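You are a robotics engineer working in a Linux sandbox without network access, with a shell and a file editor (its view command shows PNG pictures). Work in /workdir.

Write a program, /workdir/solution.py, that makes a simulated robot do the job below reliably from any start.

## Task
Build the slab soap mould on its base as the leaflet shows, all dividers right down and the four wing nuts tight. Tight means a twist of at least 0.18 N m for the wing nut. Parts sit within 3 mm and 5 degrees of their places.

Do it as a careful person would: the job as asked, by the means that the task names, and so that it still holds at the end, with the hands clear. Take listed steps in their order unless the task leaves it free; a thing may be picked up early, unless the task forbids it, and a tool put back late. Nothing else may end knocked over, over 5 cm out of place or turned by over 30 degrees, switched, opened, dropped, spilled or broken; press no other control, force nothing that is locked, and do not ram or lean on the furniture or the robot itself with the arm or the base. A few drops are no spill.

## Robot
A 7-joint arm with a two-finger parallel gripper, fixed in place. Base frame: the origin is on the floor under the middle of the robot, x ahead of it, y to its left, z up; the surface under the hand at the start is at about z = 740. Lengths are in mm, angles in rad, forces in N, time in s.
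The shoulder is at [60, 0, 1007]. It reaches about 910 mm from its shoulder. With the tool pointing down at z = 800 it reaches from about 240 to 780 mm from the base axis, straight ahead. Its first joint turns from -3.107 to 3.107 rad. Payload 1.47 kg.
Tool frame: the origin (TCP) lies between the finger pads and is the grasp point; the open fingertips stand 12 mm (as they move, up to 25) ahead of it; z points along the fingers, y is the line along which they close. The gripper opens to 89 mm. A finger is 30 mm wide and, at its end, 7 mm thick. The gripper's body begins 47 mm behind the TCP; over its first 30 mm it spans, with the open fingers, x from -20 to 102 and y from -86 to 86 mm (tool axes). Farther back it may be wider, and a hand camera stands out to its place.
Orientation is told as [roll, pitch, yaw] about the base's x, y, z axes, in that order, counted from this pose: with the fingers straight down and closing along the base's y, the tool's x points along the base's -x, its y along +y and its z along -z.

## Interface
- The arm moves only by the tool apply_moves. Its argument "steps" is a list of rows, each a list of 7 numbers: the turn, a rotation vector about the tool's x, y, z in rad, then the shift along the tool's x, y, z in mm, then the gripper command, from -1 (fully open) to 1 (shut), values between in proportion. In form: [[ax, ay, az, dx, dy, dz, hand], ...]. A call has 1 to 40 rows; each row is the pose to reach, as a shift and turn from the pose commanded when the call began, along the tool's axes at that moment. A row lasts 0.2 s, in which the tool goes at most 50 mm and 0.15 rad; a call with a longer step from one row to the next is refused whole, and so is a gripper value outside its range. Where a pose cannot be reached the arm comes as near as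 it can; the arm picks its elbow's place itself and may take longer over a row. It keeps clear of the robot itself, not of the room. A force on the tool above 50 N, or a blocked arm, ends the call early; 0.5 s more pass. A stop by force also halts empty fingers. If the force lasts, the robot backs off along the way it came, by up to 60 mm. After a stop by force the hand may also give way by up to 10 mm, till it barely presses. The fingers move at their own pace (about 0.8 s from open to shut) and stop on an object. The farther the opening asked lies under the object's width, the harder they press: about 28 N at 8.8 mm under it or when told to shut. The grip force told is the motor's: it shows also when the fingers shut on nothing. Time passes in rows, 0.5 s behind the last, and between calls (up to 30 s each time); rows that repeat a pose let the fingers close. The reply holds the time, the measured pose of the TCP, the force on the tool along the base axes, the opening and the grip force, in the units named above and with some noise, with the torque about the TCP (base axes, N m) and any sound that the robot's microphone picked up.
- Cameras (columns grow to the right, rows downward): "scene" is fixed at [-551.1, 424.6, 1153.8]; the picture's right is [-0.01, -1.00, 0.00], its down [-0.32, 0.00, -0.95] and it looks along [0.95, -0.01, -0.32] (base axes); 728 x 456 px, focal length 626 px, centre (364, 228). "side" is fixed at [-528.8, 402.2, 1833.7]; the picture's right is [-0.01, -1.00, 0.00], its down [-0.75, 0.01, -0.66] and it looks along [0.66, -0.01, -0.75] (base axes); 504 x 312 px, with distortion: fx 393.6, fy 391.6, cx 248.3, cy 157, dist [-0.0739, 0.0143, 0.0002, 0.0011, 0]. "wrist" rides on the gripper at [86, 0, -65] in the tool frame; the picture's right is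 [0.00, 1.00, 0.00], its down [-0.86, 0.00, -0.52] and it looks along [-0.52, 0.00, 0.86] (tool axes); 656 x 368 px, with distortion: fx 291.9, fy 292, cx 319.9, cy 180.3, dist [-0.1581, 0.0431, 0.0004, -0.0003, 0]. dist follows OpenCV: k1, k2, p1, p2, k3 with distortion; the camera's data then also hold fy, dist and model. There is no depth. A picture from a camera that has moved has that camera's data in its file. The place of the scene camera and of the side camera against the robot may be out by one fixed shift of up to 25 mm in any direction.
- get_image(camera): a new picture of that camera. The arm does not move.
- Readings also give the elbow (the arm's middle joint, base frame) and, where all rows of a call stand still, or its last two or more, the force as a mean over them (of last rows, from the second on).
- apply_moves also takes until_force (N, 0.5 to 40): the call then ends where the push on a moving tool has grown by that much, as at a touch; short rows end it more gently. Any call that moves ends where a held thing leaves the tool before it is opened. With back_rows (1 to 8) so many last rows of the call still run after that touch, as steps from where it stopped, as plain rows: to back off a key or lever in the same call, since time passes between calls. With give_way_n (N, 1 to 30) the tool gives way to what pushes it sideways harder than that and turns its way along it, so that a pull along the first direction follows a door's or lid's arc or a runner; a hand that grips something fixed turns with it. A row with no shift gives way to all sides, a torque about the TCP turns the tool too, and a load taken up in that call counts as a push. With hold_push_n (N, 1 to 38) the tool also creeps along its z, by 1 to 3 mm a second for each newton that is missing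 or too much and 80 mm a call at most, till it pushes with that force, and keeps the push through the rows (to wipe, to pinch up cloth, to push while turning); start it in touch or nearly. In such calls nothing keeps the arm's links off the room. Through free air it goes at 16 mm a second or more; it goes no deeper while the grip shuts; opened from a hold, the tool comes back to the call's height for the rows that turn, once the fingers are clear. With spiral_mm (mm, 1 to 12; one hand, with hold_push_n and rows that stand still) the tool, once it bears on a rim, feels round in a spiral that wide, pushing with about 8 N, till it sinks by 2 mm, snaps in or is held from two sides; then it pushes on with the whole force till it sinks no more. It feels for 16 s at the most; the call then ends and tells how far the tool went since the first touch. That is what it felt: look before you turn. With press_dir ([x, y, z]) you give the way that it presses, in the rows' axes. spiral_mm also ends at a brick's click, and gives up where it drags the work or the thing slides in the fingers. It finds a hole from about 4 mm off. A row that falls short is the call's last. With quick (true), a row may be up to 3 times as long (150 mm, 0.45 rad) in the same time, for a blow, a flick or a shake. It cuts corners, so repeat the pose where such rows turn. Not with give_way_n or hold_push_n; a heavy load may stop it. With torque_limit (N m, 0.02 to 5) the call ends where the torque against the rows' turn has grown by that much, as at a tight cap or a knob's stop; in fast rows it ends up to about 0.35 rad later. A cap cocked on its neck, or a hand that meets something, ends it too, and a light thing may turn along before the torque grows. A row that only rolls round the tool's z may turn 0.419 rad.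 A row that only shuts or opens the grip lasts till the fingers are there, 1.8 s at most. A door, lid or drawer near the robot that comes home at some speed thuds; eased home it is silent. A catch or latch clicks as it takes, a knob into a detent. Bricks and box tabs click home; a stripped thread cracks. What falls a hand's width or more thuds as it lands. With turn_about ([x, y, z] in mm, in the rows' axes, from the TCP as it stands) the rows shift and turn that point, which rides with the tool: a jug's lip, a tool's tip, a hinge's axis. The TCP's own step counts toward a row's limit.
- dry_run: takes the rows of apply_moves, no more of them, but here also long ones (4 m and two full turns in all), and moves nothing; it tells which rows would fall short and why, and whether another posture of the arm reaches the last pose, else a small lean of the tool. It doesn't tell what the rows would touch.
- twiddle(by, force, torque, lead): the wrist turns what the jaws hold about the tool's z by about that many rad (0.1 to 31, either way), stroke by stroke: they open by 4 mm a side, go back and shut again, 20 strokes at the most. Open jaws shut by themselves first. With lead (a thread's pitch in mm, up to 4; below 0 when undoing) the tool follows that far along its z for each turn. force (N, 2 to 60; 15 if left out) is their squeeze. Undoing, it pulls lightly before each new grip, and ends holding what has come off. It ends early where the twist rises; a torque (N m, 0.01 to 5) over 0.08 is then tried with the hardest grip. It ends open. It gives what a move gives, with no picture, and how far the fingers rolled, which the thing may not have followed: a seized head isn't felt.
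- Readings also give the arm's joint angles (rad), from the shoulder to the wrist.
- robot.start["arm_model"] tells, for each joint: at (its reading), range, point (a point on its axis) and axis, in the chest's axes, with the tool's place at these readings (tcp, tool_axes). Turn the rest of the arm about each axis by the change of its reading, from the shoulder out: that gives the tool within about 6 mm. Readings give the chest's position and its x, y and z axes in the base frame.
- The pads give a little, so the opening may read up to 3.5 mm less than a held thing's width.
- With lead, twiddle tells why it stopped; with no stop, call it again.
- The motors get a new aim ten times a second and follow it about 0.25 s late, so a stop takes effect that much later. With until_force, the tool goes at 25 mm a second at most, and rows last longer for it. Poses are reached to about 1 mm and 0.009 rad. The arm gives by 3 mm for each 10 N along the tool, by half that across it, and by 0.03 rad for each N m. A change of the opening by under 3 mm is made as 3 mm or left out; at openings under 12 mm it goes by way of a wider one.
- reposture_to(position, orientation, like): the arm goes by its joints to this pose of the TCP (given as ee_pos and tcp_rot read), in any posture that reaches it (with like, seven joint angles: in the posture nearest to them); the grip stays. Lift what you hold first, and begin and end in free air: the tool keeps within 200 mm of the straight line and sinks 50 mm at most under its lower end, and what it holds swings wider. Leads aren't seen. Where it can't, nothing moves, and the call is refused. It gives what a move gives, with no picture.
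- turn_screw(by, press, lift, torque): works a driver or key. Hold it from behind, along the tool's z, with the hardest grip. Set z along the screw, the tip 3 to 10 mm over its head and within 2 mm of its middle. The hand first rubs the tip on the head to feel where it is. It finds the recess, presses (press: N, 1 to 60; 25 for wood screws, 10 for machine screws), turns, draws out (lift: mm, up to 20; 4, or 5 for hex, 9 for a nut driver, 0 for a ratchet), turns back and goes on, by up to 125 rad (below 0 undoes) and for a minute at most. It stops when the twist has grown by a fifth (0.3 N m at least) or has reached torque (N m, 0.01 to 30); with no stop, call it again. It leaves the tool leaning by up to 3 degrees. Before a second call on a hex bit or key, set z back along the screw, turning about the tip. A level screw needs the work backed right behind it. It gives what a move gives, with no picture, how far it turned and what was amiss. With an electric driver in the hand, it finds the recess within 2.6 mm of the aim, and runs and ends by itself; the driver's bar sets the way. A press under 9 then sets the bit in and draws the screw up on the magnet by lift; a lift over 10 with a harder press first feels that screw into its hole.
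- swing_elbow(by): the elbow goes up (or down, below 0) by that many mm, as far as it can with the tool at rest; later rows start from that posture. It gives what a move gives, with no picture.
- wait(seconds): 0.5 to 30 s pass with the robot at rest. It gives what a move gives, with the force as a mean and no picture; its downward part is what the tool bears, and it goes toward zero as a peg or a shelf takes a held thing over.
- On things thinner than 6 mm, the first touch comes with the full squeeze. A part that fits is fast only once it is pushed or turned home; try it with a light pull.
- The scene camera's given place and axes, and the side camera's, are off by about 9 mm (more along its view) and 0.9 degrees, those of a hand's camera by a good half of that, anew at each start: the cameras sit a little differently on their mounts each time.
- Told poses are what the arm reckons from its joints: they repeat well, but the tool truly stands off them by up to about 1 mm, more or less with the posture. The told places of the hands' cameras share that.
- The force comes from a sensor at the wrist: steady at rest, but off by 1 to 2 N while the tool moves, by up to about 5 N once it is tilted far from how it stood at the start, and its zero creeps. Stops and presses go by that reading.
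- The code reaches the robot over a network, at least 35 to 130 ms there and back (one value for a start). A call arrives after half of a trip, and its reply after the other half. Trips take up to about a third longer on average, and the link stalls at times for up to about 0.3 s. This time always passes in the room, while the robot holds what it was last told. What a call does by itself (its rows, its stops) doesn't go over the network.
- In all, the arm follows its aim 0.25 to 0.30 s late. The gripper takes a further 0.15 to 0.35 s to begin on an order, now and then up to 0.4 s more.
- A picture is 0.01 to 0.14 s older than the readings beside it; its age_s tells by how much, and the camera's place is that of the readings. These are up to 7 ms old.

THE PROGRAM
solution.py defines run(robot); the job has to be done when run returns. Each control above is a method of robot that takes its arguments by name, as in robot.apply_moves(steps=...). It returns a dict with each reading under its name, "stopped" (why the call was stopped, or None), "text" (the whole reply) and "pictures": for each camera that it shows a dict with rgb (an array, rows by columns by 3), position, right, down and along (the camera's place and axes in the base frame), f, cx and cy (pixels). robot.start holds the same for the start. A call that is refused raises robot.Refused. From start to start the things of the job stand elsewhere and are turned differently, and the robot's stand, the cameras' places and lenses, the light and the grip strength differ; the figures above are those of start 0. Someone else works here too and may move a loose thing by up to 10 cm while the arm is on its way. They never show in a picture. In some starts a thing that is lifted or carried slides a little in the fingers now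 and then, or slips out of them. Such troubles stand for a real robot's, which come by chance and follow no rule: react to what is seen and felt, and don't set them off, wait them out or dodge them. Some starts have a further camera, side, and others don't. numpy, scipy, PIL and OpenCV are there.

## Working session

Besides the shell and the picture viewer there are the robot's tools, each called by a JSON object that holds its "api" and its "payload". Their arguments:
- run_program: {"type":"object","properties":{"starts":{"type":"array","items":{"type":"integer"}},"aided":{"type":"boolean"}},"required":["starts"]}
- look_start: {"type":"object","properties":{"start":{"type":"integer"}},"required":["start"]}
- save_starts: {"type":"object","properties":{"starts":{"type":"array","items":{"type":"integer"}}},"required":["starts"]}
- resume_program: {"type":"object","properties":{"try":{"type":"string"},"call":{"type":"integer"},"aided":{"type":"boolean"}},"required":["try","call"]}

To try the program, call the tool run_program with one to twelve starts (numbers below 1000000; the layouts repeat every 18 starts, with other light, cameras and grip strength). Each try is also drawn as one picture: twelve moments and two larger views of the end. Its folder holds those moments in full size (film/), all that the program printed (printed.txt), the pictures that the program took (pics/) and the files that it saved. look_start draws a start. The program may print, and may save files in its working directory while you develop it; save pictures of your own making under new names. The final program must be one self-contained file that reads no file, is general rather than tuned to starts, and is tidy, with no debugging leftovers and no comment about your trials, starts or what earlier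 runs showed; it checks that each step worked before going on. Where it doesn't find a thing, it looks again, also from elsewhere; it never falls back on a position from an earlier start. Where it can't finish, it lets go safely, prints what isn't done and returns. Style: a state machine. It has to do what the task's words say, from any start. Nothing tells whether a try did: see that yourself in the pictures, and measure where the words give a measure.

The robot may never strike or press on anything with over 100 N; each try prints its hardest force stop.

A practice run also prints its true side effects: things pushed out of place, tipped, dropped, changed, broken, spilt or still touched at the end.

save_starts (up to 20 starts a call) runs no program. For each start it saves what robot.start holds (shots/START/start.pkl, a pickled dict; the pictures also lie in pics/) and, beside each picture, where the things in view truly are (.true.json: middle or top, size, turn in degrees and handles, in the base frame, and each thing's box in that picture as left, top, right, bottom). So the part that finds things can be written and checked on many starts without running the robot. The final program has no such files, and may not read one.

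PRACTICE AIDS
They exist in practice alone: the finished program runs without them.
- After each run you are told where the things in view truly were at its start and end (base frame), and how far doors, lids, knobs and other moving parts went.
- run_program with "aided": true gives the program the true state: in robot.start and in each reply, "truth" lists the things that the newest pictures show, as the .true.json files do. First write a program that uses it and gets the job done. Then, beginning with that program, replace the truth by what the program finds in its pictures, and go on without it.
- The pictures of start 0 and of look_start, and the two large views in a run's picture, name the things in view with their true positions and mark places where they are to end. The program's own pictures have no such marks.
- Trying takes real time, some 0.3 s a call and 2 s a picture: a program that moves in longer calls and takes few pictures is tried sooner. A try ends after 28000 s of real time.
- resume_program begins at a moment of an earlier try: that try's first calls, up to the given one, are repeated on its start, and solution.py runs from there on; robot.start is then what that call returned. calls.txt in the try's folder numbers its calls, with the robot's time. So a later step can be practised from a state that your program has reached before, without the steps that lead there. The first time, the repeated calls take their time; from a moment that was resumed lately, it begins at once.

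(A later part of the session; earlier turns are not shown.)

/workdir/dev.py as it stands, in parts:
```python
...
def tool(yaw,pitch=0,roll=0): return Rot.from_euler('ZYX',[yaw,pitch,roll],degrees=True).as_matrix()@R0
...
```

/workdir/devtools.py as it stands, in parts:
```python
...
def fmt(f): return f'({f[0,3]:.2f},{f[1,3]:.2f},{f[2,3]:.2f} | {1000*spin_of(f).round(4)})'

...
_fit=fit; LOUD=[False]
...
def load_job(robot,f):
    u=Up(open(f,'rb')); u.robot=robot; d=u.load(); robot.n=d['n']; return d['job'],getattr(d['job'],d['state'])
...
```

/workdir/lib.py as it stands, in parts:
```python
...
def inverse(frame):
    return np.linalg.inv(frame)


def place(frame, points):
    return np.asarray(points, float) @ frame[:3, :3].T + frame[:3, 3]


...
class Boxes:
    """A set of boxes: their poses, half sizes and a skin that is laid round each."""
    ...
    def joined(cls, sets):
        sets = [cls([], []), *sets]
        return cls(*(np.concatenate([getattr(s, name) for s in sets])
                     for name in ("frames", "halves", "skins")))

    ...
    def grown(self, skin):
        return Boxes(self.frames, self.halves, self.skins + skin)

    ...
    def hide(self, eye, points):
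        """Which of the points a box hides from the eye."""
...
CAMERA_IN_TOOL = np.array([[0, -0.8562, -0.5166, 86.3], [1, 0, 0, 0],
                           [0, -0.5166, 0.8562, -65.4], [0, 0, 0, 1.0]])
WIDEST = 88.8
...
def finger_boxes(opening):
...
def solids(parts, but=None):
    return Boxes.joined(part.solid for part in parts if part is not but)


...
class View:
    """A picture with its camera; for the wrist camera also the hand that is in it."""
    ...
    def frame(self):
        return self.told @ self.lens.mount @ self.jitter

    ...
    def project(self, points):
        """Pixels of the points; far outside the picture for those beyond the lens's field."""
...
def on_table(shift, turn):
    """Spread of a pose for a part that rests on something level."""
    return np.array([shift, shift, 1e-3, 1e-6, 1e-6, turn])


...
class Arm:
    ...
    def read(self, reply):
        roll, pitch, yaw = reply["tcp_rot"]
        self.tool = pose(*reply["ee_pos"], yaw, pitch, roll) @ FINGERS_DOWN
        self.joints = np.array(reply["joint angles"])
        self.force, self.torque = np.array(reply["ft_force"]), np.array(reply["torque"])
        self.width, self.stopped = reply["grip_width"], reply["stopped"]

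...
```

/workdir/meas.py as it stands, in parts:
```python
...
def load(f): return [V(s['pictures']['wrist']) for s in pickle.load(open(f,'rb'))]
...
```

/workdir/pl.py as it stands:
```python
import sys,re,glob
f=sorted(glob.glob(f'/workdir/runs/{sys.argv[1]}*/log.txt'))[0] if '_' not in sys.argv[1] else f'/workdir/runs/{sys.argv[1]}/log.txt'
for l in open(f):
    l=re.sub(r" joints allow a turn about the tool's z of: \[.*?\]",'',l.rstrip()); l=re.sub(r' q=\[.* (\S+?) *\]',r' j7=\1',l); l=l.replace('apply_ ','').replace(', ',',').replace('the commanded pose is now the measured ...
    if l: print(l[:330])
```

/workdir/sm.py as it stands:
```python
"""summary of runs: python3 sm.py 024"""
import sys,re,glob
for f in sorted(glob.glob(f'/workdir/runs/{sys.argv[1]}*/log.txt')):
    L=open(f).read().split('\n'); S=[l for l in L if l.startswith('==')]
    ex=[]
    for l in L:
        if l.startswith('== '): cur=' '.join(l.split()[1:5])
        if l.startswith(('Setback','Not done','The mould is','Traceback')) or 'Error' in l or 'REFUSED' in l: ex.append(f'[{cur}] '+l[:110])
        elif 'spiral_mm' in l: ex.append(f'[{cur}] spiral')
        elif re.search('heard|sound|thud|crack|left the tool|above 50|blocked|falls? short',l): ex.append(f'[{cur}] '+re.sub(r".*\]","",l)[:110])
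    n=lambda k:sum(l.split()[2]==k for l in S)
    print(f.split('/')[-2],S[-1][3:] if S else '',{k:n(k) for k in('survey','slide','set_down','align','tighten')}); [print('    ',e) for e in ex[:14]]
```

```bash
cd /workdir; python3 sm.py 025; python3 pl.py 025_start4 | tail -60
```

```text
025_start1 697 finish wing nut t=1312 real=802 {'survey': 1, 'slide': 0, 'set_down': 2, 'align': 16, 'tighten': 4}
     [276 sight wing nut] Setback in sight: the wing nut is not where it was
     [520 start_thread wing nut] spiral
     [624 start_thread wing nut] spiral
     [697 finish wing nut] The mould is built.
025_start4 511 recover wing nut t=902 real=506 {'survey': 2, 'slide': 2, 'set_down': 2, 'align': 16, 'tighten': 1}
     [251 insert clamp bar] spiral
     [297 insert clamp bar] spiral
     [401 align wing nut] Setback in align: the mould is not where it was
     [460 align wing nut] Setback in align: the mould is not where it was
     [509 align wing nut] Setback in align: the mould is not where it was
025_start9 893 finish wing nut t=1982 real=1430 {'survey': 3, 'slide': 0, 'set_down': 5, 'align': 24, 'tighten': 4}
     [112 insert end board] spiral
     [112 insert end board] spiral
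     [112 insert end board] spiral
     [120 align end board] Setback in align: the end board has shifted too far in the fingers
     [237 insert cross divider] spiral
     [257 insert cross divider] spiral
     [257 insert cross divider] spiral
     [257 insert cross divider] spiral
     [267 insert cross divider] spiral
     [267 insert cross divider] spiral
     [267 insert cross divider] spiral
     [277 insert cross divider] spiral
     [277 insert cross divider] spiral
     [277 insert cross divider] spiral
#451 repost n=0  t=794 (0.4) p=[566.5,160.8,864.3] r=[0.0,0.538,-2.835] F=[-0.3,1.1,-0.1] M=[-0.13,-0.06,-0.09] w=14.8 0.1 j7=0.
#452 repost n=0  t=798 (0.8) p=[602.8,173.5,840.3] r=[0.003,-0.004,1.046] F=[-0.1,0.3,0.0] M=[-0.04,-0.02,0.0] w=14.8 0.1 j7=2.4
   nut U [603.08 173.17] 60 0.59
== 454 grasp wing nut t=799 real=459
#455 n=2  t=800 (0.3) p=[603.2,173.0,813.5] r=[0.003,-0.003,1.047] F=[0.0,0.3,0.1] M=[-0.03,0.0,0.0] w=14.8 0.1 j7=2.39
#456 n=8 {'until_force': 5} t=802 (0.5) p=[603.3,173.0,775.4] r=[0.003,-0.003,1.047] F=[0.2,0.2,0.3] M=[-0.02,0.02,0.0] w=14.8 0.1 j7=2.39
#457 n=2  t=804 (0.6) p=[603.4,173.0,775.6] r=[0.003,-0.003,1.047] F=[0.1,0.0,0.3] M=[0.0,0.01,0.0] w=3.6 20.8 j7=2.39
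#458 n=6  t=806 (0.8) p=[602.4,173.0,840.4] r=[0.003,-0.003,1.047] F=[0.1,0.1,-0.3] M=[-0.01,0.02,-0.01] w=3.6 21.2 j7=2.39
== 458 carry wing nut t=806 real=461
#459 repost n=0  t=808 (0.7) p=[603.8,173.2,961.9] r=[0.002,-0.003,1.047] F=[-0.1,-0.1,0.5] M=[0.02,-0.02,-0.01] w=3.6 22.1 j7=2.39
#460 repost n=0  t=813 (2.7) p=[270.3,510.0,900.2] r=[0.0,0.002,-0.262] F=[0.1,0.3,-0.1] M=[-0.03,0.01,0.0] w=3.6 21.5 j7=-1.68
== 460 align wing nut t=813 real=465
   fit basex14 0.42 [1.31 -1.14 0.00 | -0 0 -5]
Setback in align: the mould is not where it was
== 462 recover wing nut t=814 real=467
TRUTH [('mould base',[429.0,476.0,791.0],-46.0,0),('side board',[365.0,413.0,787.0],-46.0,0),('end board',[509.0,394.0,787.0],44.0,0),('clamp bar',[335.0,572.0,819.0],134.0,0),('side board',[493.0,539.0,787.0],134.0,0),('end board',[349.0,558.0,787.0],-136.0,0),('clamp bar',[523.0,380.0,819.0],134.0,0),('long divider',[448.0,495
== 463 carry wing nut t=814 real=467
#464 repost n=0  t=821 (2.8) p=[602.5,172.9,960.5] r=[0.002,-0.003,1.046] F=[0.1,0.4,0.1] M=[-0.05,0.02,0.0] w=3.6 22.1 j7=2.4
#465 repost n=0  t=822 (0.6) p=[603.3,173.0,840.0] r=[0.003,-0.002,1.047] F=[-0.2,0.1,-0.1] M=[-0.01,-0.03,0.0] w=3.6 21.6 j7=2.39
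== 465 set_down wing nut t=822 real=471
#466 n=12 {'until_force': 4} t=825 (1.2) p=[603.2,172.9,783.6] r=[0.003,-0.002,1.045] F=[0.0,0.2,0.1] M=[-0.02,-0.01,0.0] w=3.6 21.5 j7=2.38
#467 n=9 {'until_force': 3} t=828 (1.0) p=[603.2,173.2,775.6] r=[0.001,-0.004,1.045] F=[0.1,-0.1,0.4] M=[0.02,0.0,0.0] w=3.6 21.5 j7=2.38 stopped in row 9: the force on the tool changed by as much as was asked; the commanded pose now lies on the row's line,as far along as the tool got
#468 n=2  t=829 (0.5) p=[603.2,173.2,775.6] r=[0.001,-0.002,1.045] F=[0.0,0.0,0.1] M=[0.02,-0.01,0.0] w=14.8 0.1 j7=2.38
#469 n=5  t=831 (0.4) p=[603.2,172.8,840.9] r=[0.002,-0.003,1.047] F=[-0.2,0.5,0.1] M=[-0.06,-0.03,0.0] w=14.8 0.0 j7=2.38
== 469 survey wing nut t=831 real=474
#470 n=2  t=833 (0.5) p=[603.2,172.6,840.6] r=[0.002,-0.002,1.047] F=[-0.1,0.4,0.0] M=[-0.05,-0.02,0.0] w=88.8 0.1 j7=2.38
#471 repost n=0  t=837 (0.8) p=[514.1,387.1,1079.6] r=[0.005,0.539,-2.354] F=[-0.2,1.0,0.0] M=[-0.11,-0.04,-0.07] w=88.8 0.1 j7=-0.13
#474 repost n=0  t=841 (0.6) p=[613.4,300.4,1059.2] r=[0.0,0.539,2.358] F=[-0.7,0.5,0.1] M=[-0.07,-0.09,0.0] w=88.8 0.2 j7=1.56
#477 repost n=0  t=845 (0.6) p=[421.6,548.9,1076.8] r=[0.0,0.599,-2.356] F=[-0.3,1.1,-0.2] M=[-0.11,-0.06,-0.08] w=88.8 0.0 j7=0.36
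#480 repost n=0  t=847 (0.4) p=[253.2,633.8,1079.9] r=[-0.004,0.545,-2.358] F=[-0.5,0.9,0.1] M=[-0.1,-0.05,-0.07] w=88.8 0.1 j7=0.74
#483 repost n=0  t=851 (0.6) p=[376.5,576.6,1046.6] r=[0.009,0.227,-1.677] F=[-0.2,0.2,-0.1] M=[-0.02,-0.03,-0.01] w=88.8 0.0 j7=-0.44
#484 repost n=0  t=853 (0.6) p=[449.9,521.0,1060.1] r=[0.004,0.538,-0.785] F=[0.2,0.0,-0.4] M=[0.03,0.04,0.01] w=88.8 0.2 j7=-1.61
#487 repost n=0  t=856 (0.3) p=[350.1,620.0,1059.4] r=[0.0,0.537,-0.782] F=[0.2,0.0,0.1] M=[0.02,0.01,0.0] w=88.8 0.0 j7=-1.42
#490 repost n=0  t=859 (0.5) p=[237.9,704.6,1059.7] r=[-0.005,0.539,-0.785] F=[0.2,-0.1,-0.1] M=[0.04,0.02,0.0] w=88.8 0.0 j7=-1.12
== 492 choose wing nut t=860 real=491
== 492 sight wing nut t=860 real=491
#493 n=2  t=869 (1.5) p=[237.6,704.6,1059.8] r=[0.005,0.541,-0.78] F=[0.2,-0.3,-0.3] M=[0.07,0.04,-0.01] w=50.1 0.2 j7=-1.13
#494 repost n=0  t=871 (0.5) p=[218.9,626.1,1179.0] r=[0.007,0.541,-0.78] F=[0.2,-0.1,-0.5] M=[0.04,0.04,0.0] w=50.1 0.0 j7=-1.09
#495 repost n=0  t=874 (0.6) p=[516.9,489.9,962.4] r=[0.014,0.427,-1.909] F=[0.0,0.5,-0.2] M=[-0.04,-0.02,-0.02] w=50.1 0.1 j7=-0.55
#496 repost n=0  t=876 (0.6) p=[564.7,161.6,814.5] r=[-0.002,0.541,-2.835] F=[-0.3,1.2,0.1] M=[-0.15,-0.04,-0.1] w=50.1 0.0 j7=-0.04
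   nut U [603.1  173.29] 60 0.84
== 498 choose wing nut t=877 real=496
== 498 approach wing nut t=877 real=496
#499 n=2  t=880 (0.6) p=[565.6,161.3,814.6] r=[-0.002,0.541,-2.835] F=[-0.2,1.1,0.2] M=[-0.13,-0.02,-0.09] w=14.8 0.0 j7=-0.04
#500 repost n=0  t=882 (0.3) p=[565.7,161.7,864.5] r=[-0.002,0.541,-2.833] F=[-0.4,1.5,0.2] M=[-0.17,-0.05,-0.11] w=14.8 0.1 j7=-0.03
#501 repost n=0  t=885 (0.8) p=[603.3,173.4,840.3] r=[0.0,0.002,1.049] F=[-0.1,0.3,-0.2] M=[-0.04,-0.01,0.0] w=14.8 0.1 j7=2.38
   nut U [603.1  173.29] 60 0.61
== 503 grasp wing nut t=886 real=499
#504 n=2  t=888 (0.3) p=[603.1,173.7,813.4] r=[0.0,0.002,1.05] F=[0.0,0.3,0.1] M=[-0.03,0.0,0.0] w=14.8 0.0 j7=2.38
#505 n=8 {'until_force': 5} t=890 (0.6) p=[603.0,173.2,775.0] r=[0.0,0.002,1.05] F=[-0.1,0.3,-0.1] M=[-0.03,-0.02,0.0] w=14.8 0.1 j7=2.39
#506 n=2  t=892 (0.5) p=[603.0,173.2,775.2] r=[0.0,0.002,1.05] F=[0.0,0.2,0.1] M=[-0.03,-0.01,0.0] w=3.6 21.4 j7=2.39
#507 n=6  t=893 (0.9) p=[602.6,173.4,840.7] r=[0.0,0.002,1.05] F=[0.0,0.3,-0.3] M=[-0.04,0.0,-0.01] w=3.6 21.6 j7=2.39
== 507 carry wing nut t=893 real=501
#508 repost n=0  t=895 (0.7) p=[603.4,173.0,961.4] r=[0.0,0.0,1.05] F=[0.1,0.4,0.0] M=[-0.05,0.01,0.0] w=3.6 21.6 j7=2.39
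#509 repost n=0  t=900 (2.9) p=[270.4,510.5,900.9] r=[0.0,-0.002,-0.265] F=[0.1,0.5,0.1] M=[-0.06,0.01,0.0] w=3.6 21.4 j7=-1.68
== 509 align wing nut t=900 real=505
   fit basex14 0.44 [1.07 0.36 -0.00 | -0 -0 -1]
Setback in align: the mould is not where it was
== 511 recover wing nut t=902 real=506
TRUTH [('mould base',[429.0,476.0,791.0],-46.0,0),('side board',[365.0,413.0,787.0],-46.0,0),('end board',[509.0,394.0,787.0],44.0,0),('clamp bar',[335.0,572.0,819.0],134.0,0),('side board',[493.0,539.0,787.0],134.0,0),('end board',[349.0,558.0,787.0],-136.0,0),('clamp bar',[523.0,380.0,819.0],134.0,0),('long divider',[448.0,495
```

View /workdir/runs/025_start1/film.png

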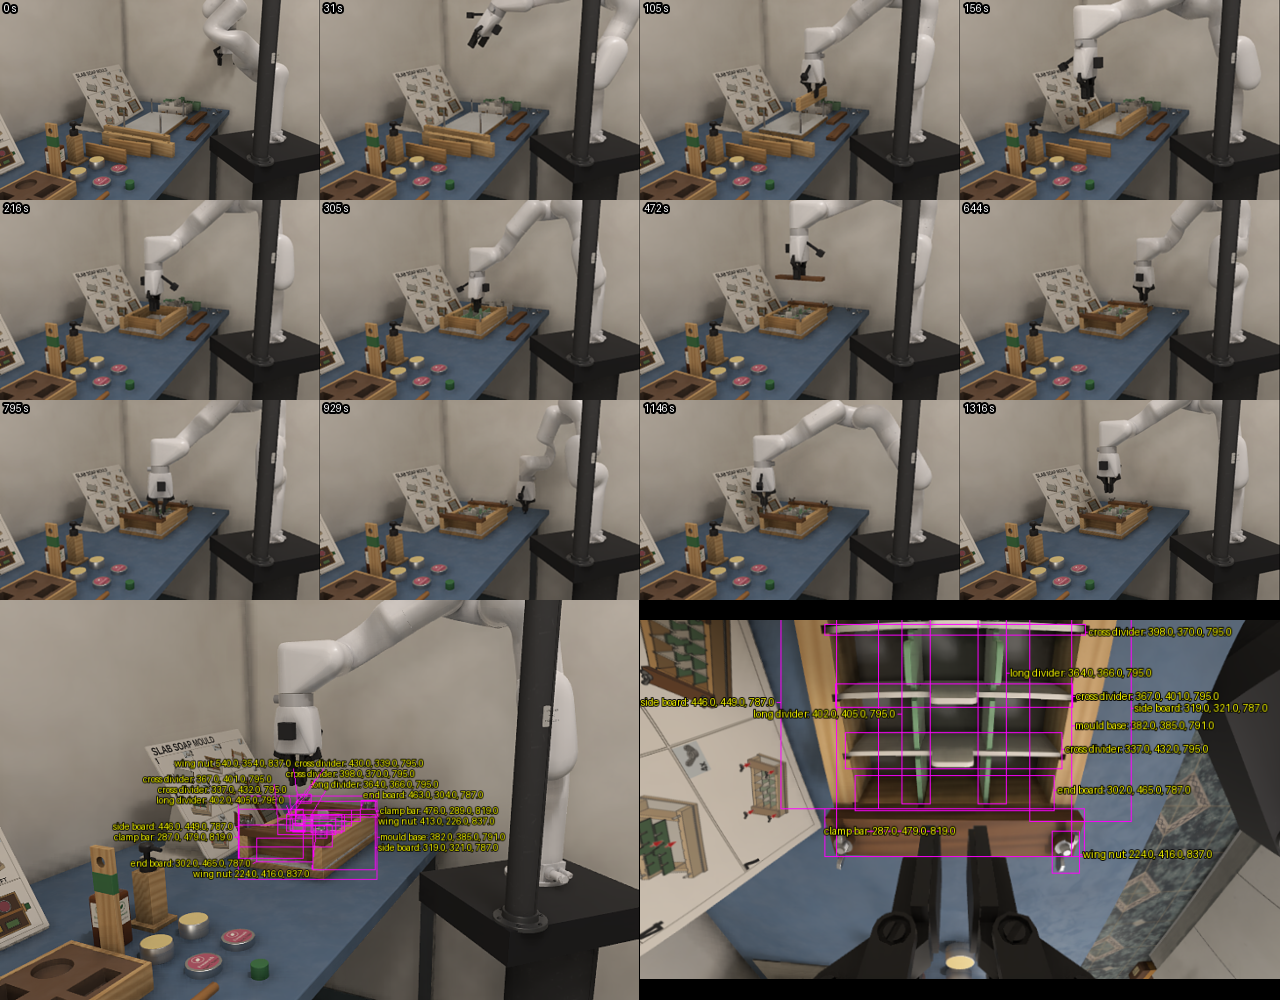

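```bash
cd /workdir; cat > pl.py <<'E'
"""python3 pl.py RUN_startS [from to] [-v]"""
import sys,re,glob
f=f'/workdir/runs/{sys.argv[1]}/log.txt' if '_' in sys.argv[1] else sorted(glob.glob(f'/workdir/runs/{sys.argv[1]}*/log.txt'))[0]
a,b=(int(sys.argv[2]),int(sys.argv[3])) if len(sys.argv)>3 else (0,9999); n=0
for l in open(f):
    m=re.match(r'(?:#|== )(\d+)',l)
    if m: n=int(m.group(1))
    if not a<=n<=b: continue
    if '-v' not in sys.argv and (l.startswith('TRUTH') or re.match(r'#\d+ repost n',l) and 'stopped' not in l): continue
    l=re.sub(r" joints allow a turn about the tool's z of: \[.*?\]",'',l.rstrip()); l=re.sub(r' q=\[.*?\]',r'',l); l=l.replace('apply_ ','').replace(', ',',').replace('the commanded pose is now the measured one','')
    l=re.sub(r"the force on the tool changed by as much as was asked; the commanded pose now lies on the row's line,as far along as the tool got",'F',l); l=re.sub(r' t=\d+ \(.*?\)| real=\d+','',l); l=re.sub(r"'press_dir': \[.*?\]",'',l)
    if '-r' not in sys.argv: l=re.sub(r' r=\[.*?\]','',l)
    if l: print(l[:400 if '-v' not in sys.argv else 1500])
E
python3 pl.py 025_start9 100 122; python3 pl.py 025_start9 232 290; grep -c . runs/025_start9/log.txt; grep Setback runs/025_start9/log.txt
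```

```text
   fit end boardx1 0.88 [-0.25 0.09 -0.00 | 0 0 -1]
== 103 grasp end board t=181
#104 n=2  p=[108.0,668.0,827.0] F=[0.3,0.8,0.2] M=[-0.13,0.03,0.0] w=22.7 0.0
#105 n=8 {'until_force': 5} p=[107.9,668.1,788.9] F=[0.4,0.4,0.1] M=[-0.08,0.06,0.0] w=22.7 0.2
#106 n=2  p=[107.9,668.1,789.0] F=[0.5,0.4,0.0] M=[-0.05,0.03,0.0] w=12.2 28.3
#107 n=6  p=[108.4,667.4,853.9] F=[0.5,0.7,-0.8] M=[-0.13,0.08,0.0] w=12.2 27.8
== 107 carry end board t=188
== 110 align end board t=192
   fit end boardx1 0.68 [1.13 0.07 -1.96 | -1 -8 -1]
   fit end boardx1 0.74 [0.34 -0.09 -0.63 | 1 -1 0]
   fit end boardx1 0.80 [3.73 -0.10 -3.11 | 1 -26 4]
   fit end boardx1 0.76 [-0.30 0.01 0.04 | -0 -8 2]
   fit basex4 0.96 [1.06 -1.30 0.00 | -0 -0 1]
   fit side boardx1 1.00 [0.44 0.01 0.00 | 0 -0 -0]
   fit side boardx1 0.00 [-0.00 0.00 -0.00 | -0 -0 -0]
== 112 insert end board t=193
#113 n=4 {'until_force': 8} p=[294.7,462.3,866.9] F=[0.6,0.1,-0.6] M=[-0.04,0.09,-0.01] w=12.2 27.5
#114 n=20 {'until_force': 8} p=[293.8,462.0,836.9] F=[0.6,0.2,0.2] M=[0.02,0.03,0.0] w=12.2 28.2 stopped in row 13: F
#115 n=2 {'hold_push_n': 10,'spiral_mm': 3,} p=[295.3,461.3,830.0] F=[0.1,1.4,-0.1] M=[-0.07,0.0,-0.02] w=12.2 27.9 the tool went since the first touch: [1.6,-0.8,-6.1] stopped in row 2: it sank and bears again,or is held from two sides; 
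#116 n=8 {'until_force': 8} p=[296.0,461.8,825.5] F=[1.5,2.8,-1.1] M=[0.08,-0.02,-0.02] w=12.2 27.8 stopped in row 5: F
#117 n=2 {'hold_push_n': 10,'spiral_mm': 3,} p=[295.0,461.6,824.7] F=[-1.2,3.2,8.5] M=[-0.02,0.19,-0.48] w=12.5 27.4 the tool went since the first touch: [-0.9,-0.3,-0.9]
#118 n=6 {'until_force': 8} p=[295.0,461.6,824.7] F=[0.5,-0.1,1.5] M=[-0.08,0.13,-0.02] w=12.2 28.0 stopped in row 3: F
#119 n=2 {'hold_push_n': 10,'spiral_mm': 3,} p=[293.9,460.2,823.7] F=[0.7,1.1,6.8] M=[-0.1,0.27,-0.21] w=12.2 27.7 the tool went since the first touch: [-0.8,-1.5,-0.8]
#120 n=11  p=[293.1,458.3,881.1] F=[0.3,0.4,-0.7] M=[-0.08,0.04,0.0] w=12.2 27.8
== 120 align end board t=247
   fit end boardx1 0.00 [-0.00 0.00 -0.01 | -0 -0 0]
   fit end boardx1 0.00 [-0.00 0.00 -0.01 | -0 -0 0]
   fit end boardx1 0.26 [-5.86 0.52 -10.66 | -7 -47 -5]
   fit end boardx1 0.26 [-0.58 -0.02 0.12 | 0 -3 -2]
Setback in align: the end board has shifted too far in the fingers
== 122 recover end board t=248
#232 n=6  p=[631.9,233.0,875.7] F=[0.5,-0.5,0.2] M=[0.07,0.09,0.01] w=3.8 25.5
== 232 carry cross divider t=450
== 235 align cross divider t=455
   fit cross dividerx1 0.56 [-3.02 0.37 -2.16 | -4 -20 -1]
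   fit cross dividerx1 0.46 [-0.39 0.07 -0.32 | -0 9 2]
   fit cross dividerx1 0.54 [-0.01 0.18 -6.00 | -2 23 -2]
   fit cross dividerx1 0.57 [0.01 0.02 0.43 | -0 6 -1]
   fit basex7 0.71 [-1.21 0.11 0.00 | 0 -0 -0]
   fit side boardx1 0.90 [-0.32 -1.76 0.00 | 0 -0 2]
   fit side boardx1 0.99 [0.27 -0.21 0.00 | 0 -0 1]
== 237 insert cross divider t=456
#238 n=3 {'until_force': 8} p=[411.0,387.9,885.5] F=[0.3,-0.4,0.3] M=[0.05,0.06,0.0] w=3.8 25.8
#239 n=20 {'until_force': 8} p=[410.9,387.1,871.0] F=[-0.1,-1.1,1.1] M=[0.06,0.06,0.01] w=3.8 25.8 stopped in row 8: F
#240 n=2 {'hold_push_n': 10,'spiral_mm': 3,} p=[411.0,386.8,826.0] F=[-0.3,-0.3,1.1] M=[-0.01,-0.01,0.01] w=3.8 25.6 the tool went since the first touch: [0.5,-0.1,-44.4] stopped in row 2: it sank and bears again,or is held from two sides; 
#241 n=1 {'until_force': 8} p=[411.3,386.8,826.6] F=[-0.2,-0.1,0.4] M=[0.01,-0.03,0.01] w=3.8 25.8
== 241 release cross divider t=466
#242 n=2  p=[411.3,386.9,826.7] F=[-0.1,0.0,0.6] M=[0.0,-0.01,0.01] w=14.7 0.1
#243 n=5  p=[411.2,387.2,891.7] F=[0.5,0.1,0.3] M=[-0.03,0.09,0.01] w=14.7 0.1
   fit cross dividerx1 0.90 [-0.64 0.08 -0.00 | -0 -0 -1]
== 245 choose cross divider t=471
== 245 approach cross divider t=471
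#246 n=2  p=[411.3,387.2,892.0] F=[0.5,0.0,0.4] M=[-0.01,0.09,0.0] w=14.7 0.1
   fit cross dividerx1 0.80 [0.17 0.90 -0.00 | -0 -0 1]
== 249 grasp cross divider t=475
#250 n=2  p=[644.1,203.6,848.2] F=[-0.2,-0.3,0.7] M=[0.03,-0.03,0.0] w=14.7 0.1
#251 n=8 {'until_force': 5} p=[643.9,203.0,810.1] F=[0.4,0.4,0.6] M=[-0.07,0.06,0.01] w=14.7 0.1
#252 n=2  p=[643.8,203.2,810.1] F=[0.5,0.4,0.6] M=[-0.09,0.06,0.0] w=3.8 25.9
#253 n=6  p=[644.0,203.4,875.2] F=[0.1,0.2,0.3] M=[-0.04,0.02,0.0] w=3.8 26.1
== 253 carry cross divider t=481
== 255 align cross divider t=492
   fit cross dividerx1 0.63 [-2.43 0.31 -0.36 | -4 -6 -1]
   fit cross dividerx1 0.66 [-0.93 -0.00 -0.40 | 0 -4 1]
   fit cross dividerx1 0.65 [1.37 0.19 -2.20 | -2 10 -2]
   fit cross dividerx1 0.66 [0.10 -0.01 0.03 | 0 -2 -0]
   fit basex8 0.57 [0.23 -2.44 0.00 | -0 0 -7]
   fit side boardx1 1.00 [0.65 2.35 0.00 | -0 0 7]
   fit side boardx1 0.99 [0.36 -2.07 0.00 | 0 0 7]
== 257 insert cross divider t=493
#258 n=4 {'until_force': 8} p=[381.1,420.4,880.3] F=[-0.3,0.0,0.6] M=[-0.01,-0.04,0.0] w=3.8 26.1
#259 n=20 {'until_force': 8} p=[381.2,419.9,856.1] F=[0.6,-0.6,1.3] M=[0.03,0.09,0.0] w=3.8 26.2 stopped in row 12: F
#260 n=2 {'hold_push_n': 10,'spiral_mm': 3,} p=[384.0,422.4,856.3] F=[-1.7,-4.5,9.2] M=[-0.01,0.04,-0.22] w=3.8 25.8 the tool went since the first touch: [2.0,1.6,0.0]
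#261 n=12 {'until_force': 8} p=[383.9,422.7,856.4] F=[0.0,-1.0,2.0] M=[0.03,0.02,0.0] w=3.8 26.0 stopped in row 3: F
#262 n=2 {'hold_push_n': 10,'spiral_mm': 3,} p=[385.3,424.6,856.6] F=[-0.5,0.2,7.6] M=[0.11,0.04,0.05] w=3.8 26.1 the tool went since the first touch: [1.7,1.5,0.4]
#263 n=12 {'until_force': 8} p=[385.2,423.4,856.8] F=[0.2,-0.1,1.2] M=[0.04,0.11,0.01] w=3.8 25.6 stopped in row 3: F
#264 n=2 {'hold_push_n': 10,'spiral_mm': 3,} p=[385.7,424.2,856.7] F=[-2.0,-6.6,12.2] M=[-0.08,-0.05,-0.13] w=3.8 25.6 the tool went since the first touch: [0.3,0.8,0.0]
#265 n=7  p=[384.7,424.8,893.4] F=[0.4,-0.1,0.3] M=[0.0,0.06,0.0] w=3.8 25.9
== 265 align cross divider t=554
   fit cross dividerx1 0.58 [1.44 0.36 -1.01 | -4 -40 -10]
   fit cross dividerx1 0.58 [0.85 -0.06 -0.26 | 0 -8 -0]
   fit cross dividerx1 0.60 [-2.38 0.21 -1.84 | -3 -193 -4]
   fit cross dividerx1 0.56 [0.08 -0.05 0.50 | 0 -4 -2]
   fit basex8 0.52 [0.06 1.61 0.00 | -0 -0 8]
   fit side boardx1 0.87 [-0.00 -1.20 0.00 | 0 -0 -8]
   fit side boardx1 0.93 [-0.63 1.22 -0.00 | -0 -0 -8]
== 267 insert cross divider t=555
#268 n=3 {'until_force': 8} p=[382.6,421.2,881.7] F=[0.5,0.1,1.1] M=[0.0,0.06,0.01] w=3.8 26.0
#269 n=20 {'until_force': 8} p=[382.7,420.8,854.9] F=[-0.1,-0.5,2.1] M=[-0.04,0.07,0.01] w=3.8 25.4 stopped in row 12: F
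#270 n=2 {'hold_push_n': 10,'spiral_mm': 3,} p=[382.5,420.1,854.5] F=[-1.8,-1.6,10.3] M=[-0.17,0.09,0.19] w=3.8 25.6 the tool went since the first touch: [-0.6,-1.5,-0.6]
#271 n=11 {'until_force': 8} p=[382.5,420.1,854.6] F=[0.2,-0.6,1.6] M=[-0.05,0.08,0.01] w=3.8 25.9 stopped in row 3: F
#272 n=2 {'hold_push_n': 10,'spiral_mm': 3,} p=[382.1,418.4,853.8] F=[-1.2,-3.8,9.0] M=[0.03,-0.15,-0.06] w=3.8 25.8 the tool went since the first touch: [-0.7,-1.0,-0.5]
#273 n=11 {'until_force': 8} p=[381.4,418.6,853.7] F=[0.5,0.0,0.6] M=[-0.03,0.06,0.0] w=3.8 25.8 stopped in row 3: F
#274 n=2 {'hold_push_n': 10,'spiral_mm': 3,} p=[381.3,420.5,853.9] F=[-0.9,-3.3,8.8] M=[-0.09,0.1,0.13] w=3.8 25.9 the tool went since the first touch: [0.2,1.8,0.2]
#275 n=8  p=[381.9,420.3,895.0] F=[0.3,0.0,0.0] M=[-0.02,0.06,0.0] w=3.8 26.3
== 275 align cross divider t=617
   fit cross dividerx1 0.56 [0.48 -0.18 0.29 | 2 -23 -7]
   fit cross dividerx1 0.54 [-0.02 -0.10 0.27 | 1 -3 -3]
   fit cross dividerx1 0.54 [4.81 -0.12 3.66 | 2 -91 -5]
   fit cross dividerx1 0.54 [-0.31 -0.02 0.55 | -0 -1 -1]
   fit basex8 0.66 [-0.46 -0.23 -0.00 | -0 -0 -2]
   fit side boardx1 0.96 [-0.24 0.22 0.00 | -0 -0 2]
   fit side boardx1 0.98 [-0.29 0.05 0.00 | 0 0 1]
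== 277 insert cross divider t=618
#278 n=3 {'until_force': 8} p=[383.3,422.3,881.2] F=[0.4,-0.2,0.8] M=[0.03,0.06,0.0] w=3.8 25.7
#279 n=20 {'until_force': 8} p=[382.7,422.5,854.7] F=[-0.2,-1.0,2.2] M=[0.12,0.03,0.02] w=3.8 25.8 stopped in row 12: F
#280 n=2 {'hold_push_n': 10,'spiral_mm': 3,} p=[384.2,424.3,854.8] F=[-0.5,-1.7,7.7] M=[-0.08,0.16,0.08] w=3.8 25.6 the tool went since the first touch: [1.2,2.2,0.3]
#281 n=11 {'until_force': 8} p=[384.1,424.4,854.9] F=[0.6,-0.6,1.7] M=[-0.04,0.11,-0.01] w=3.8 25.7 stopped in row 3: F
#282 n=2 {'hold_push_n': 10,'spiral_mm': 3,} p=[383.3,421.2,853.8] F=[-0.7,-0.7,8.6] M=[-0.04,0.15,-0.05] w=3.8 26.1 the tool went since the first touch: [-0.8,-3.0,-0.8]
#283 n=11 {'until_force': 8} p=[383.6,421.0,853.8] F=[0.3,-0.4,1.9] M=[0.03,0.18,0.01] w=3.8 25.8 stopped in row 3: F
#284 n=2 {'hold_push_n': 10,'spiral_mm': 3,} p=[385.2,422.9,854.0] F=[-0.2,-0.5,7.6] M=[-0.05,0.18,-0.12] w=3.8 25.7 the tool went since the first touch: [1.6,1.6,0.3]
#285 n=8  p=[385.1,421.3,894.5] F=[0.5,-0.1,0.2] M=[0.01,0.1,0.0] w=3.8 25.8
Setback in insert: the cross divider does not go down
== 285 recover cross divider t=679
== 286 carry cross divider t=679
== 289 set_down cross divider t=693
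#290 n=12 {'until_force': 4} p=[649.7,204.1,823.9] F=[0.0,0.2,0.8] M=[-0.04,0.01,0.02] w=3.8 26.0 stopped in row 12: F
1089
Setback in align: the end board has shifted too far in the fingers
Setback in insert: the cross divider does not go down
Setback in insert: the cross divider does not go down
```

```bash
cd /workdir; ls runs/025_start9/pics | wc -l; ls runs/025_start9/pics | grep png | sed -n 10,50p | tr '\n' ' '; ls runs/025_start9/*.pkl | xargs -n1 basename | head -50 | tr '\n' ' '; grep -n get_image runs/025_start9/calls.txt | sed -n 10,40p | cut -c1-60 | tr '\n' ';'
```

```text
220
033_wrist.png 038_wrist.png 043_wrist.png 048_wrist.png 051_wrist.png 056_wrist.png 067_wrist.png 074_wrist.png 079_wrist.png 088_wrist.png 095_wrist.png 101_wrist.png 110_wrist.png 117_wrist.png 123_wrist.png 133_wrist.png 146_wrist.png 147_scene.png 160_wrist.png 163_wrist.png 167_wrist.png 170_wrist.png 173_wrist.png 176_wrist.png 181_wrist.png 184_wrist.png 187_wrist.png 190_wrist.png 196_wrist.png 206_wrist.png 212_wrist.png 218_wrist.png 227_wrist.png 234_wrist.png 239_wrist.png 249_wrist.png 255_wrist.png 261_wrist.png 270_wrist.png 279_wrist.png 283_wrist.png job0043_choose.pkl job0051_carry.pkl job0053_align.pkl job0061_choose.pkl job0069_carry.pkl job0071_align.pkl job0079_choose.pkl job0088_carry.pkl job0090_align.pkl job0098_choose.pkl job0107_carry.pkl job0110_align.pkl job0120_align.pkl job0123_carry.pkl job0123_recover.pkl job0163_choose.pkl job0172_carry.pkl job0175_align.pkl job0183_choose.pkl job0192_carry.pkl job0195_align.pkl job0203_choose.pkl job0212_carry.pkl job0215_align.pkl job0223_choose.pkl job0232_carry.pkl job0235_align.pkl job0245_choose.pkl job0253_carry.pkl job0255_align.pkl job0265_align.pkl job0275_align.pkl job0286_carry.pkl job0286_recover.pkl job0326_choose.pkl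 job0336_carry.pkl job0338_align.pkl job0348_choose.pkl job0357_carry.pkl job0360_align.pkl job0370_align.pkl job0380_align.pkl job0391_carry.pkl job0391_recover.pkl job0431_choose.pkl job0441_carry.pkl job0444_align.pkl job0454_choose.pkl job0462_carry.pkl job0464_align.pkl 40:40 49.5 s get_image;43:43 51.8 s get_image;47:47 87.7 s get_image;55:55 100.2 s get_image;61:61 113.1 s get_image;65:65 118.5 s get_image;73:73 130.1 s get_image;79:79 143.5 s get_image;84:84 149.5 s get_image;92:92 162.3 s get_image;98:98 173.3 s get_image;103:103 181.3 s get_image;112:112 193.1 s get_image;122:122 248.6 s get_image;123:123 248.8 s get_image;135:135 269.2 s get_image;138:138 273.5 s get_image;141:141 276.8 s get_image;144:144 279.9 s get_image;147:147 284.5 s get_image;150:150 287.5 s get_image;154:154 293.6 s get_image;157:157 296.0 s get_image;160:160 298.6 s get_image;163:163 300.9 s get_image;168:168 338.4 s get_image;177:177 350.6 s get_image;183:183 361.7 s get_image;188:188 369.3 s get_image;197:197 386.6 s get_image;203:203 397.4 s get_image;xargs: basename: terminated by signal 13
```

```bash
cd /workdir; cat > dv.py <<'E'
import sys,json,glob,os,re
exec(open('/workdir/lib.py').read()); exec(open('/workdir/devtools.py').read())
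class R: n=0
def pic_of(run,call):
    """first wrist picture taken after the call"""
    calls=[int(l.split()[0]) for l in open(f'/workdir/runs/{run}/calls.txt') if 'get_image' in l]
    pics=sorted(f for f in glob.glob(f'/workdir/runs/{run}/pics/*.png') if not os.path.basename(f).startswith('000'))
    assert len(calls)==len(pics),(len(calls),len(pics))
    return next(p for c,p in zip(calls,pics) if c>call and 'wrist' in p)
def view_file(f,lens,opening=WIDEST):
    j=json.load(open(f[:-4]+'.json')); j['rgb']=cv2.imread(f)[...,::-1].copy(); v=View(j,lens); return View(j,lens,v.told@inverse(CAMERA_IN_TOOL),opening)
def at(run,call,state='*'):
    job,_=load_job(R(),sorted(glob.glob(f'/workdir/runs/{run}/job{call:04d}_{state}.pkl'))[0])
    v=view_file(pic_of(run,call),job.arm.lens,max(job.arm.width,0))
    t=job.arm.tool; rel_=inverse(t)@v.told
    if job.held: job.held.frame=job.arm.tool@inverse(job.transfer.hold)
    v.tool=t; v.hand=finger_boxes(max(job.arm.width,0)).at(t).grown(2.5)
    return job,v
def overlay(v,parts,k=2,box=None,gain=1):
    im=cv2.resize(np.ascontiguousarray(v.rgb[...,::-1]),None,fx=k,fy=k,interpolation=cv2.INTER_CUBIC); im=np.uint8(np.clip(im*float(gain),0,255))
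    for p in parts:
        P=place(p.frame,p.kind.points); ok=~Boxes.joined([solids(parts,p),v.hand]).hide(v.eye,P)
        for x,y in v.project(P)[ok]: cv2.circle(im,(int(((x+.5)*k-.5)*16),int(((y+.5)*k-.5)*16)),14,(0,0,255),-1,cv2.LINE_AA,4)
    if box: im=im[box[1]*k:box[3]*k,box[0]*k:box[2]*k]
    return im
def show(ims,cols=2):
    ims=list(ims)
    while len(ims)%cols: ims.append(ims[0]*0)
    cv2.imwrite('/workdir/v/m.jpg',np.vstack([np.hstack(ims[i:i+cols]) for i in range(0,len(ims),cols)]),[cv2.IMWRITE_JPEG_QUALITY,92])
E
cat > q16.py <<'E'
exec(open('dv.py').read())
ims=[]
for c in (110,120,235,255):
    job,v=at('025_start9',c,'align'); ims.append(overlay(v,job.scene.mould+[job.held],2,(130,0,520,300)))
print(fmt(job.arm.lens.mount),job.arm.lens.gain)
show(ims)
E
python3 q16.py
```

```text
(8.80,-0.06,4.50 | [ 3.  -0.2 -3.9]) [0.79 0.82 0.9 ]
```

View /workdir/v/m.jpg

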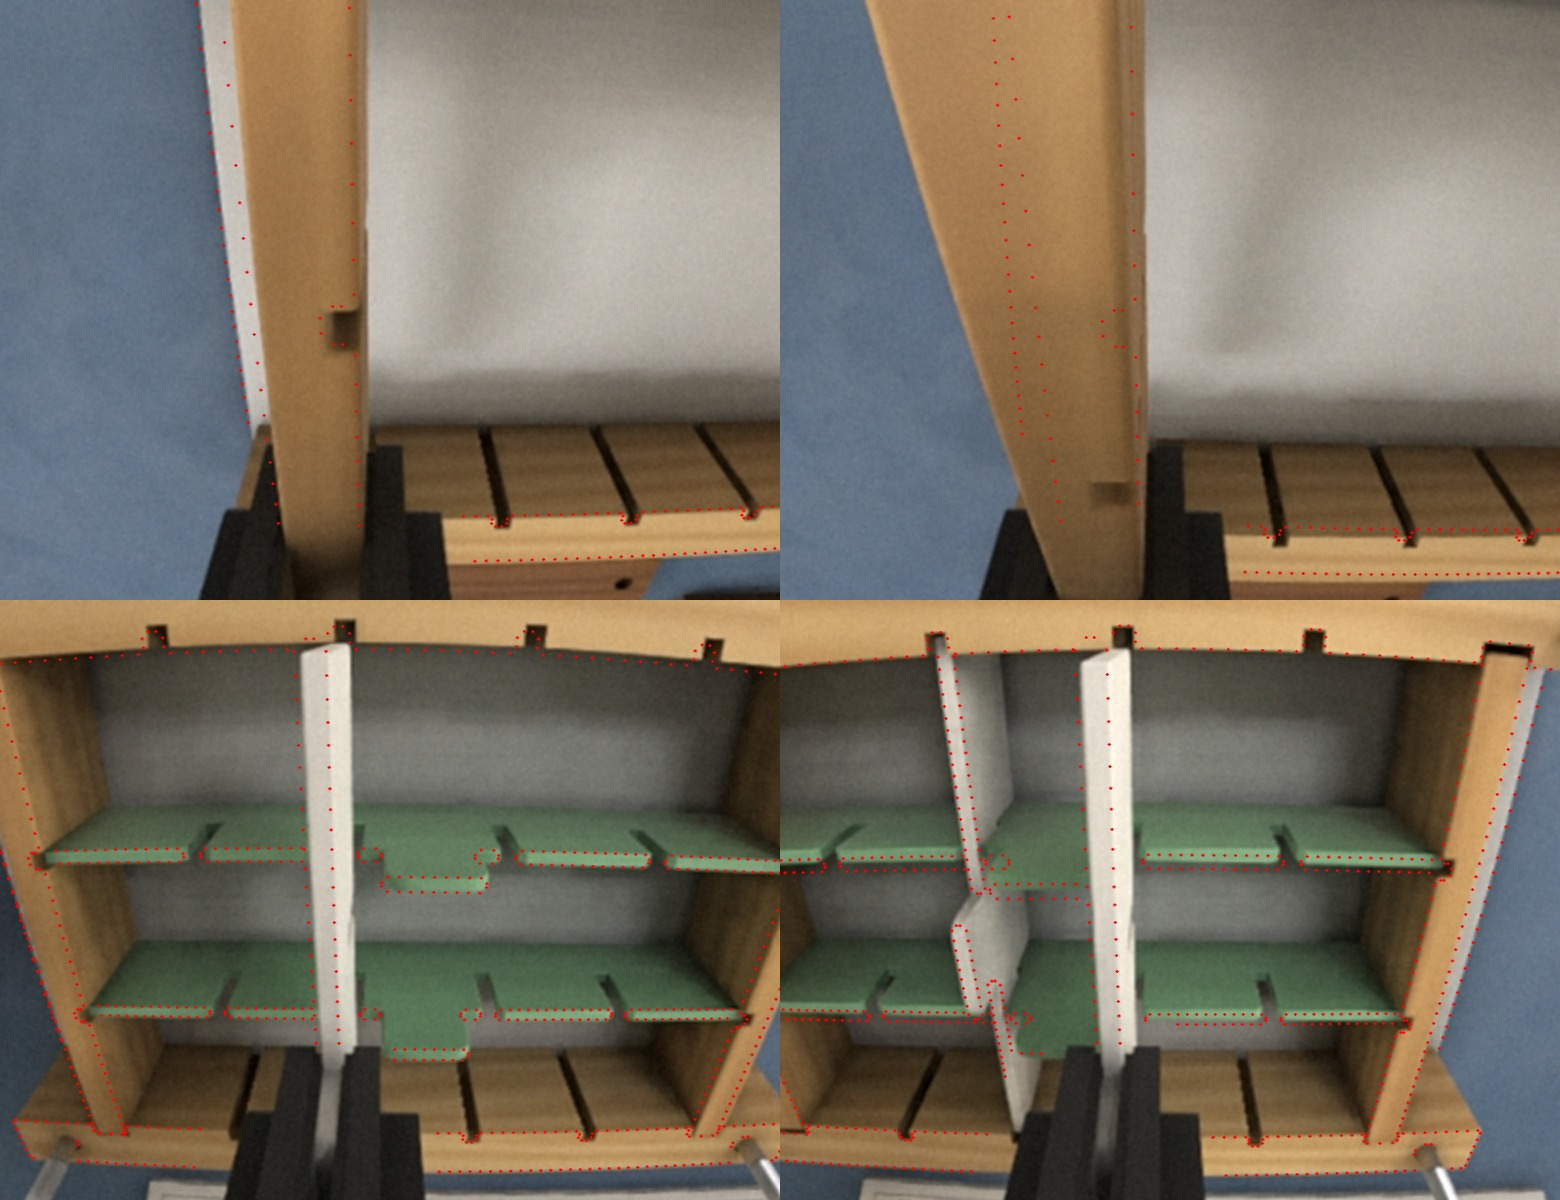

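```bash
cd /workdir; cat > q17.py <<'E'
exec(open('dv.py').read())
for run in sys.argv[1:]:
    out=[]
    for f in sorted(glob.glob(f'runs/{run}/job*_align.pkl'))[1:14:2]:
        c=int(f[-14:-10]); job,v=at(run,c,'align'); sc=job.scene; f0=sc.base.frame
        _fit(sc.mould,[v],job.held.solid,on_table(1.5,.008))
        for _ in range(2): r=_fit(sc.mould,[v],job.held.solid,np.array([1,1,3,1e-6,1e-6,.004]))
        out.append(f'{c}:{r:.2f}/{sc.base.frame[2,3]-740:.1f}')
    print(run,fmt(job.arm.lens.mount),'basez',round(f0[2,3]-740,2),' '.join(out))
E
python3 q17.py 025_start9 025_start1 025_start4 024_start13
```

```text
025_start9 (8.80,-0.06,4.50 | [ 3.  -0.2 -3.9]) basez 0.04 71:0.99/0.5 110:0.98/0.2 175:0.99/0.3 215:0.68/1.9 255:0.57/0.5 275:0.67/0.0 360:0.54/0.4
025_start1 (0.14,3.07,0.39 | [-7.9 -5.1 -3.8]) basez -0.09 74:0.92/0.4 112:0.85/0.9 149:0.87/0.1 185:0.70/-0.1 227:0.76/-0.4 268:0.81/0.1 413:0.69/-0.2
025_start4 (1.96,4.06,0.02 | [-0.5  7.1  2.5]) basez 0.07 71:1.00/0.7 108:0.98/-0.5 149:0.93/-0.4 189:0.77/0.2 229:0.78/-0.1 295:0.81/-0.4 401:0.55/1.2
024_start13 (4.94,-4.80,1.36 | [  8.1 -12.5  -5.5]) basez 0.02 134:1.00/0.6 176:0.93/-0.5 234:0.94/-0.0
```

```bash
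cd /workdir; python3 pl.py 025_start9 50 235 | grep -E "fit|== .*(align|release|survey)|until_force': 8.*stopped" | cut -c1-130 | awk '{printf "%s; ", $0} /^==/{print ""}' | sed 's/   fit //g; s/-0.00/0/g; s/0\.00/0/g' | cut -c1-520
```

```text
== 53 align side board t=99; 
side boardx1 0.96 [-0.24 0.30 -0.10 | -4 -0 -3]; side boardx1 0.96 [0 0 0.01 | -0 0 0]; side boardx1 0.96 [-0.24 0.30 -0.10 | -4 -0 -3]; side boardx1 0.96 [0 0 0.01 | -0 -0 0]; basex1 1.00 [0.47 0.75 0 | 0 -0 0]; #57 n=30 {'until_force': 8} p=[336.8,338.0,808.6] F=[0.2,-0.5,0.7] M=[0.07,0.19,-0.04] w=22.1 28.0 stopped in row 30: F; == 57 release side board t=109; 
side boardx1 0.99 [0.20 0.40 0 | -0 -0 2]; side boardx1 0.99 [0.77 0.35 0 | 0 -0 0]; == 71 align side board t=129; 
side boardx1 0.96 [-0.65 0.08 0.26 | -1 2 -1]; side boardx1 0.96 [0 0 0 | 0 0 -0]; side boardx1 0.96 [-0.65 0.08 0.26 | -1 2 -1]; side boardx1 0.96 [0 0 0 | 0 0 -0]; basex2 1.00 [-1.14 -1.85 0 | -0 0 -1]; == 75 release side board t=138; 
side boardx1 0.99 [0.08 -0.28 0 | 0 -0 2]; end boardx1 0.91 [-0.28 0.41 0 | 0 0 2]; == 90 align end board t=161; 
end boardx1 0.56 [0.44 0.22 -0.47 | -3 -2 -3]; end boardx1 0.56 [0 0.02 0.02 | -0 -0 0]; end boardx1 0.45 [2.12 0.23 -0.96 | -3 -22 -3]; end boardx1 0.49 [-0.52 0.09 0.60 | -1 0 2]; basex3 0.95 [0.03 1.36 0 | -0 -0 1]; side boardx1 0.95 [-0.40 0.05 0 | 0 -0 -0]; side boardx1 0.97 [-0.07 0.17 0 | 0 -0 -0]; == 94 release end board t=169; 
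end boardx1 0.96 [0.63 -0.35 0 | 0 0 2]; end boardx1 0.88 [-0.25 0.09 0 | 0 0 -1]; == 110 align end board t=192; 
end boardx1 0.68 [1.13 0.07 -1.96 | -1 -8 -1]; end boardx1 0.74 [0.34 -0.09 -0.63 | 1 -1 0]; end boardx1 0.80 [3.73 -0.10 -3.11 | 1 -26 4]; end boardx1 0.76 [-0.30 0.01 0.04 | -0 -8 2]; basex4 0.96 [1.06 -1.30 0 | -0 -0 1]; side boardx1 1.00 [0.44 0.01 0 | 0 -0 -0]; side boardx1 0 [0 0 0 | -0 -0 -0]; #114 n=20 {'until_force': 8} p=[293.8,462.0,836.9] F=[0.6,0.2,0.2] M=[0.02,0.03,0.0] w=12.2 28.2 stopped in row 13: F; #116 n=8 {'until_force': 8} p=[296.0,461.8,825.5] F=[1.5,2.8,-1.1] M=[0.08,-0.02,-0.02] w=12.2 27.8
end boardx1 0 [0 0 -0.01 | -0 -0 0]; end boardx1 0 [0 0 -0.01 | -0 -0 0]; end boardx1 0.26 [-5.86 0.52 -10.66 | -7 -47 -5]; end boardx1 0.26 [-0.58 -0.02 0.12 | 0 -3 -2]; == 129 survey end board t=260; 
end boardx1 0.85 [-0.25 0.36 0 | -0 0 1]; == 175 align end board t=350; 
end boardx1 0.80 [2.58 -0.15 -3.12 | 2 -20 2]; end boardx1 0.79 [0.21 -0.01 -0.10 | 0 -2 0]; end boardx1 0.81 [2.75 -0.16 -3.21 | 2 -22 3]; end boardx1 0.79 [0.07 0 0.01 | -0 -1 0]; basex4 0.96 [0.65 -1.45 0 | -0 -0 -1]; side boardx1 0.98 [0.24 0.03 0 | -0 -0 -1]; side boardx1 0 [0 0 0 | -0 -0 0]; == 179 release end board t=357; 
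end boardx1 0.71 [-1.05 -0.20 0 | 0 -0 -1]; long dividerx1 0.89 [0 1.05 0 | -0 0 1]; == 195 align long divider t=385; 
long dividerx1 0.83 [2.67 -0.04 -3.48 | 1 -2 -1]; long dividerx1 0.89 [0.83 -0.02 -0.35 | 0 -10 1]; long dividerx1 0.91 [5.13 -0.07 -3.72 | 1 -38 3]; long dividerx1 0.91 [0.29 0.01 0.03 | -0 -5 1]; basex5 0.61 [-0.25 3.51 0 | -0 0 -1]; end boardx1 0.55 [-0.08 0.20 0 | -0 0 1]; end boardx1 0 [0 0 0 | -0 0 -0]; == 199 release long divider t=393; 
long dividerx1 0.85 [-1.11 0.22 0 | -0 -0 2]; long dividerx1 0.79 [-0.54 0.78 0 | -0 -0 1]; == 215 align long divider t=423; 
long dividerx1 0.89 [2.65 0.06 -3.85 | -1 4 -1]; long dividerx1 0.89 [0.50 -0.01 -0.15 | 0 -7 1]; long dividerx1 0.91 [3.93 0.04 -3.93 | -0 -16 1]; long dividerx1 0.91 [0.15 0.01 0.02 | -0 -3 1]; basex6 0.61 [0.07 0.15 0 | 0 -0 -0]; end boardx1 0.96 [0 -0.11 0 | -0 0 1]; end boardx1 0 [0 0 0 | 0 0 -0]; == 219 release long divider t=430; 
long dividerx1 0.86 [-1.32 0.19 0 | -0 -0 4]; cross dividerx1 0.86 [-0.77 0.66 0 | -0 -0 0]; == 235 align cross divider t=455; 
cross dividerx1 0.56 [-3.02 0.37 -2.16 | -4 -20 -1]; cross dividerx1 0.46 [-0.39 0.07 -0.32 | -0 9 2]; cross dividerx1 0.54 [-0.01 0.18 -6.00 | -2 23 -2]; cross dividerx1 0.57 [0.01 0.02 0.43 | -0 6 -1]; basex7 0.71 [-1.21 0.11 0 | 0 -0 -0]; side boardx1 0.90 [-0.32 -1.76 0 | 0 -0 2]; side boardx1 0.99 [0.27 -0.21 0 | 0 -0 1]; 
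```

```bash
cd /workdir; cat > q16.py <<'E'
exec(open('dv.py').read())
ims=[]
for c in (195,215):
    job,v=at('025_start9',c,'align'); ims.append(overlay(v,job.scene.mould+[job.held],2,(100,0,560,368)))
show(ims)
E
python3 q16.py
```

```text
(no output)
```

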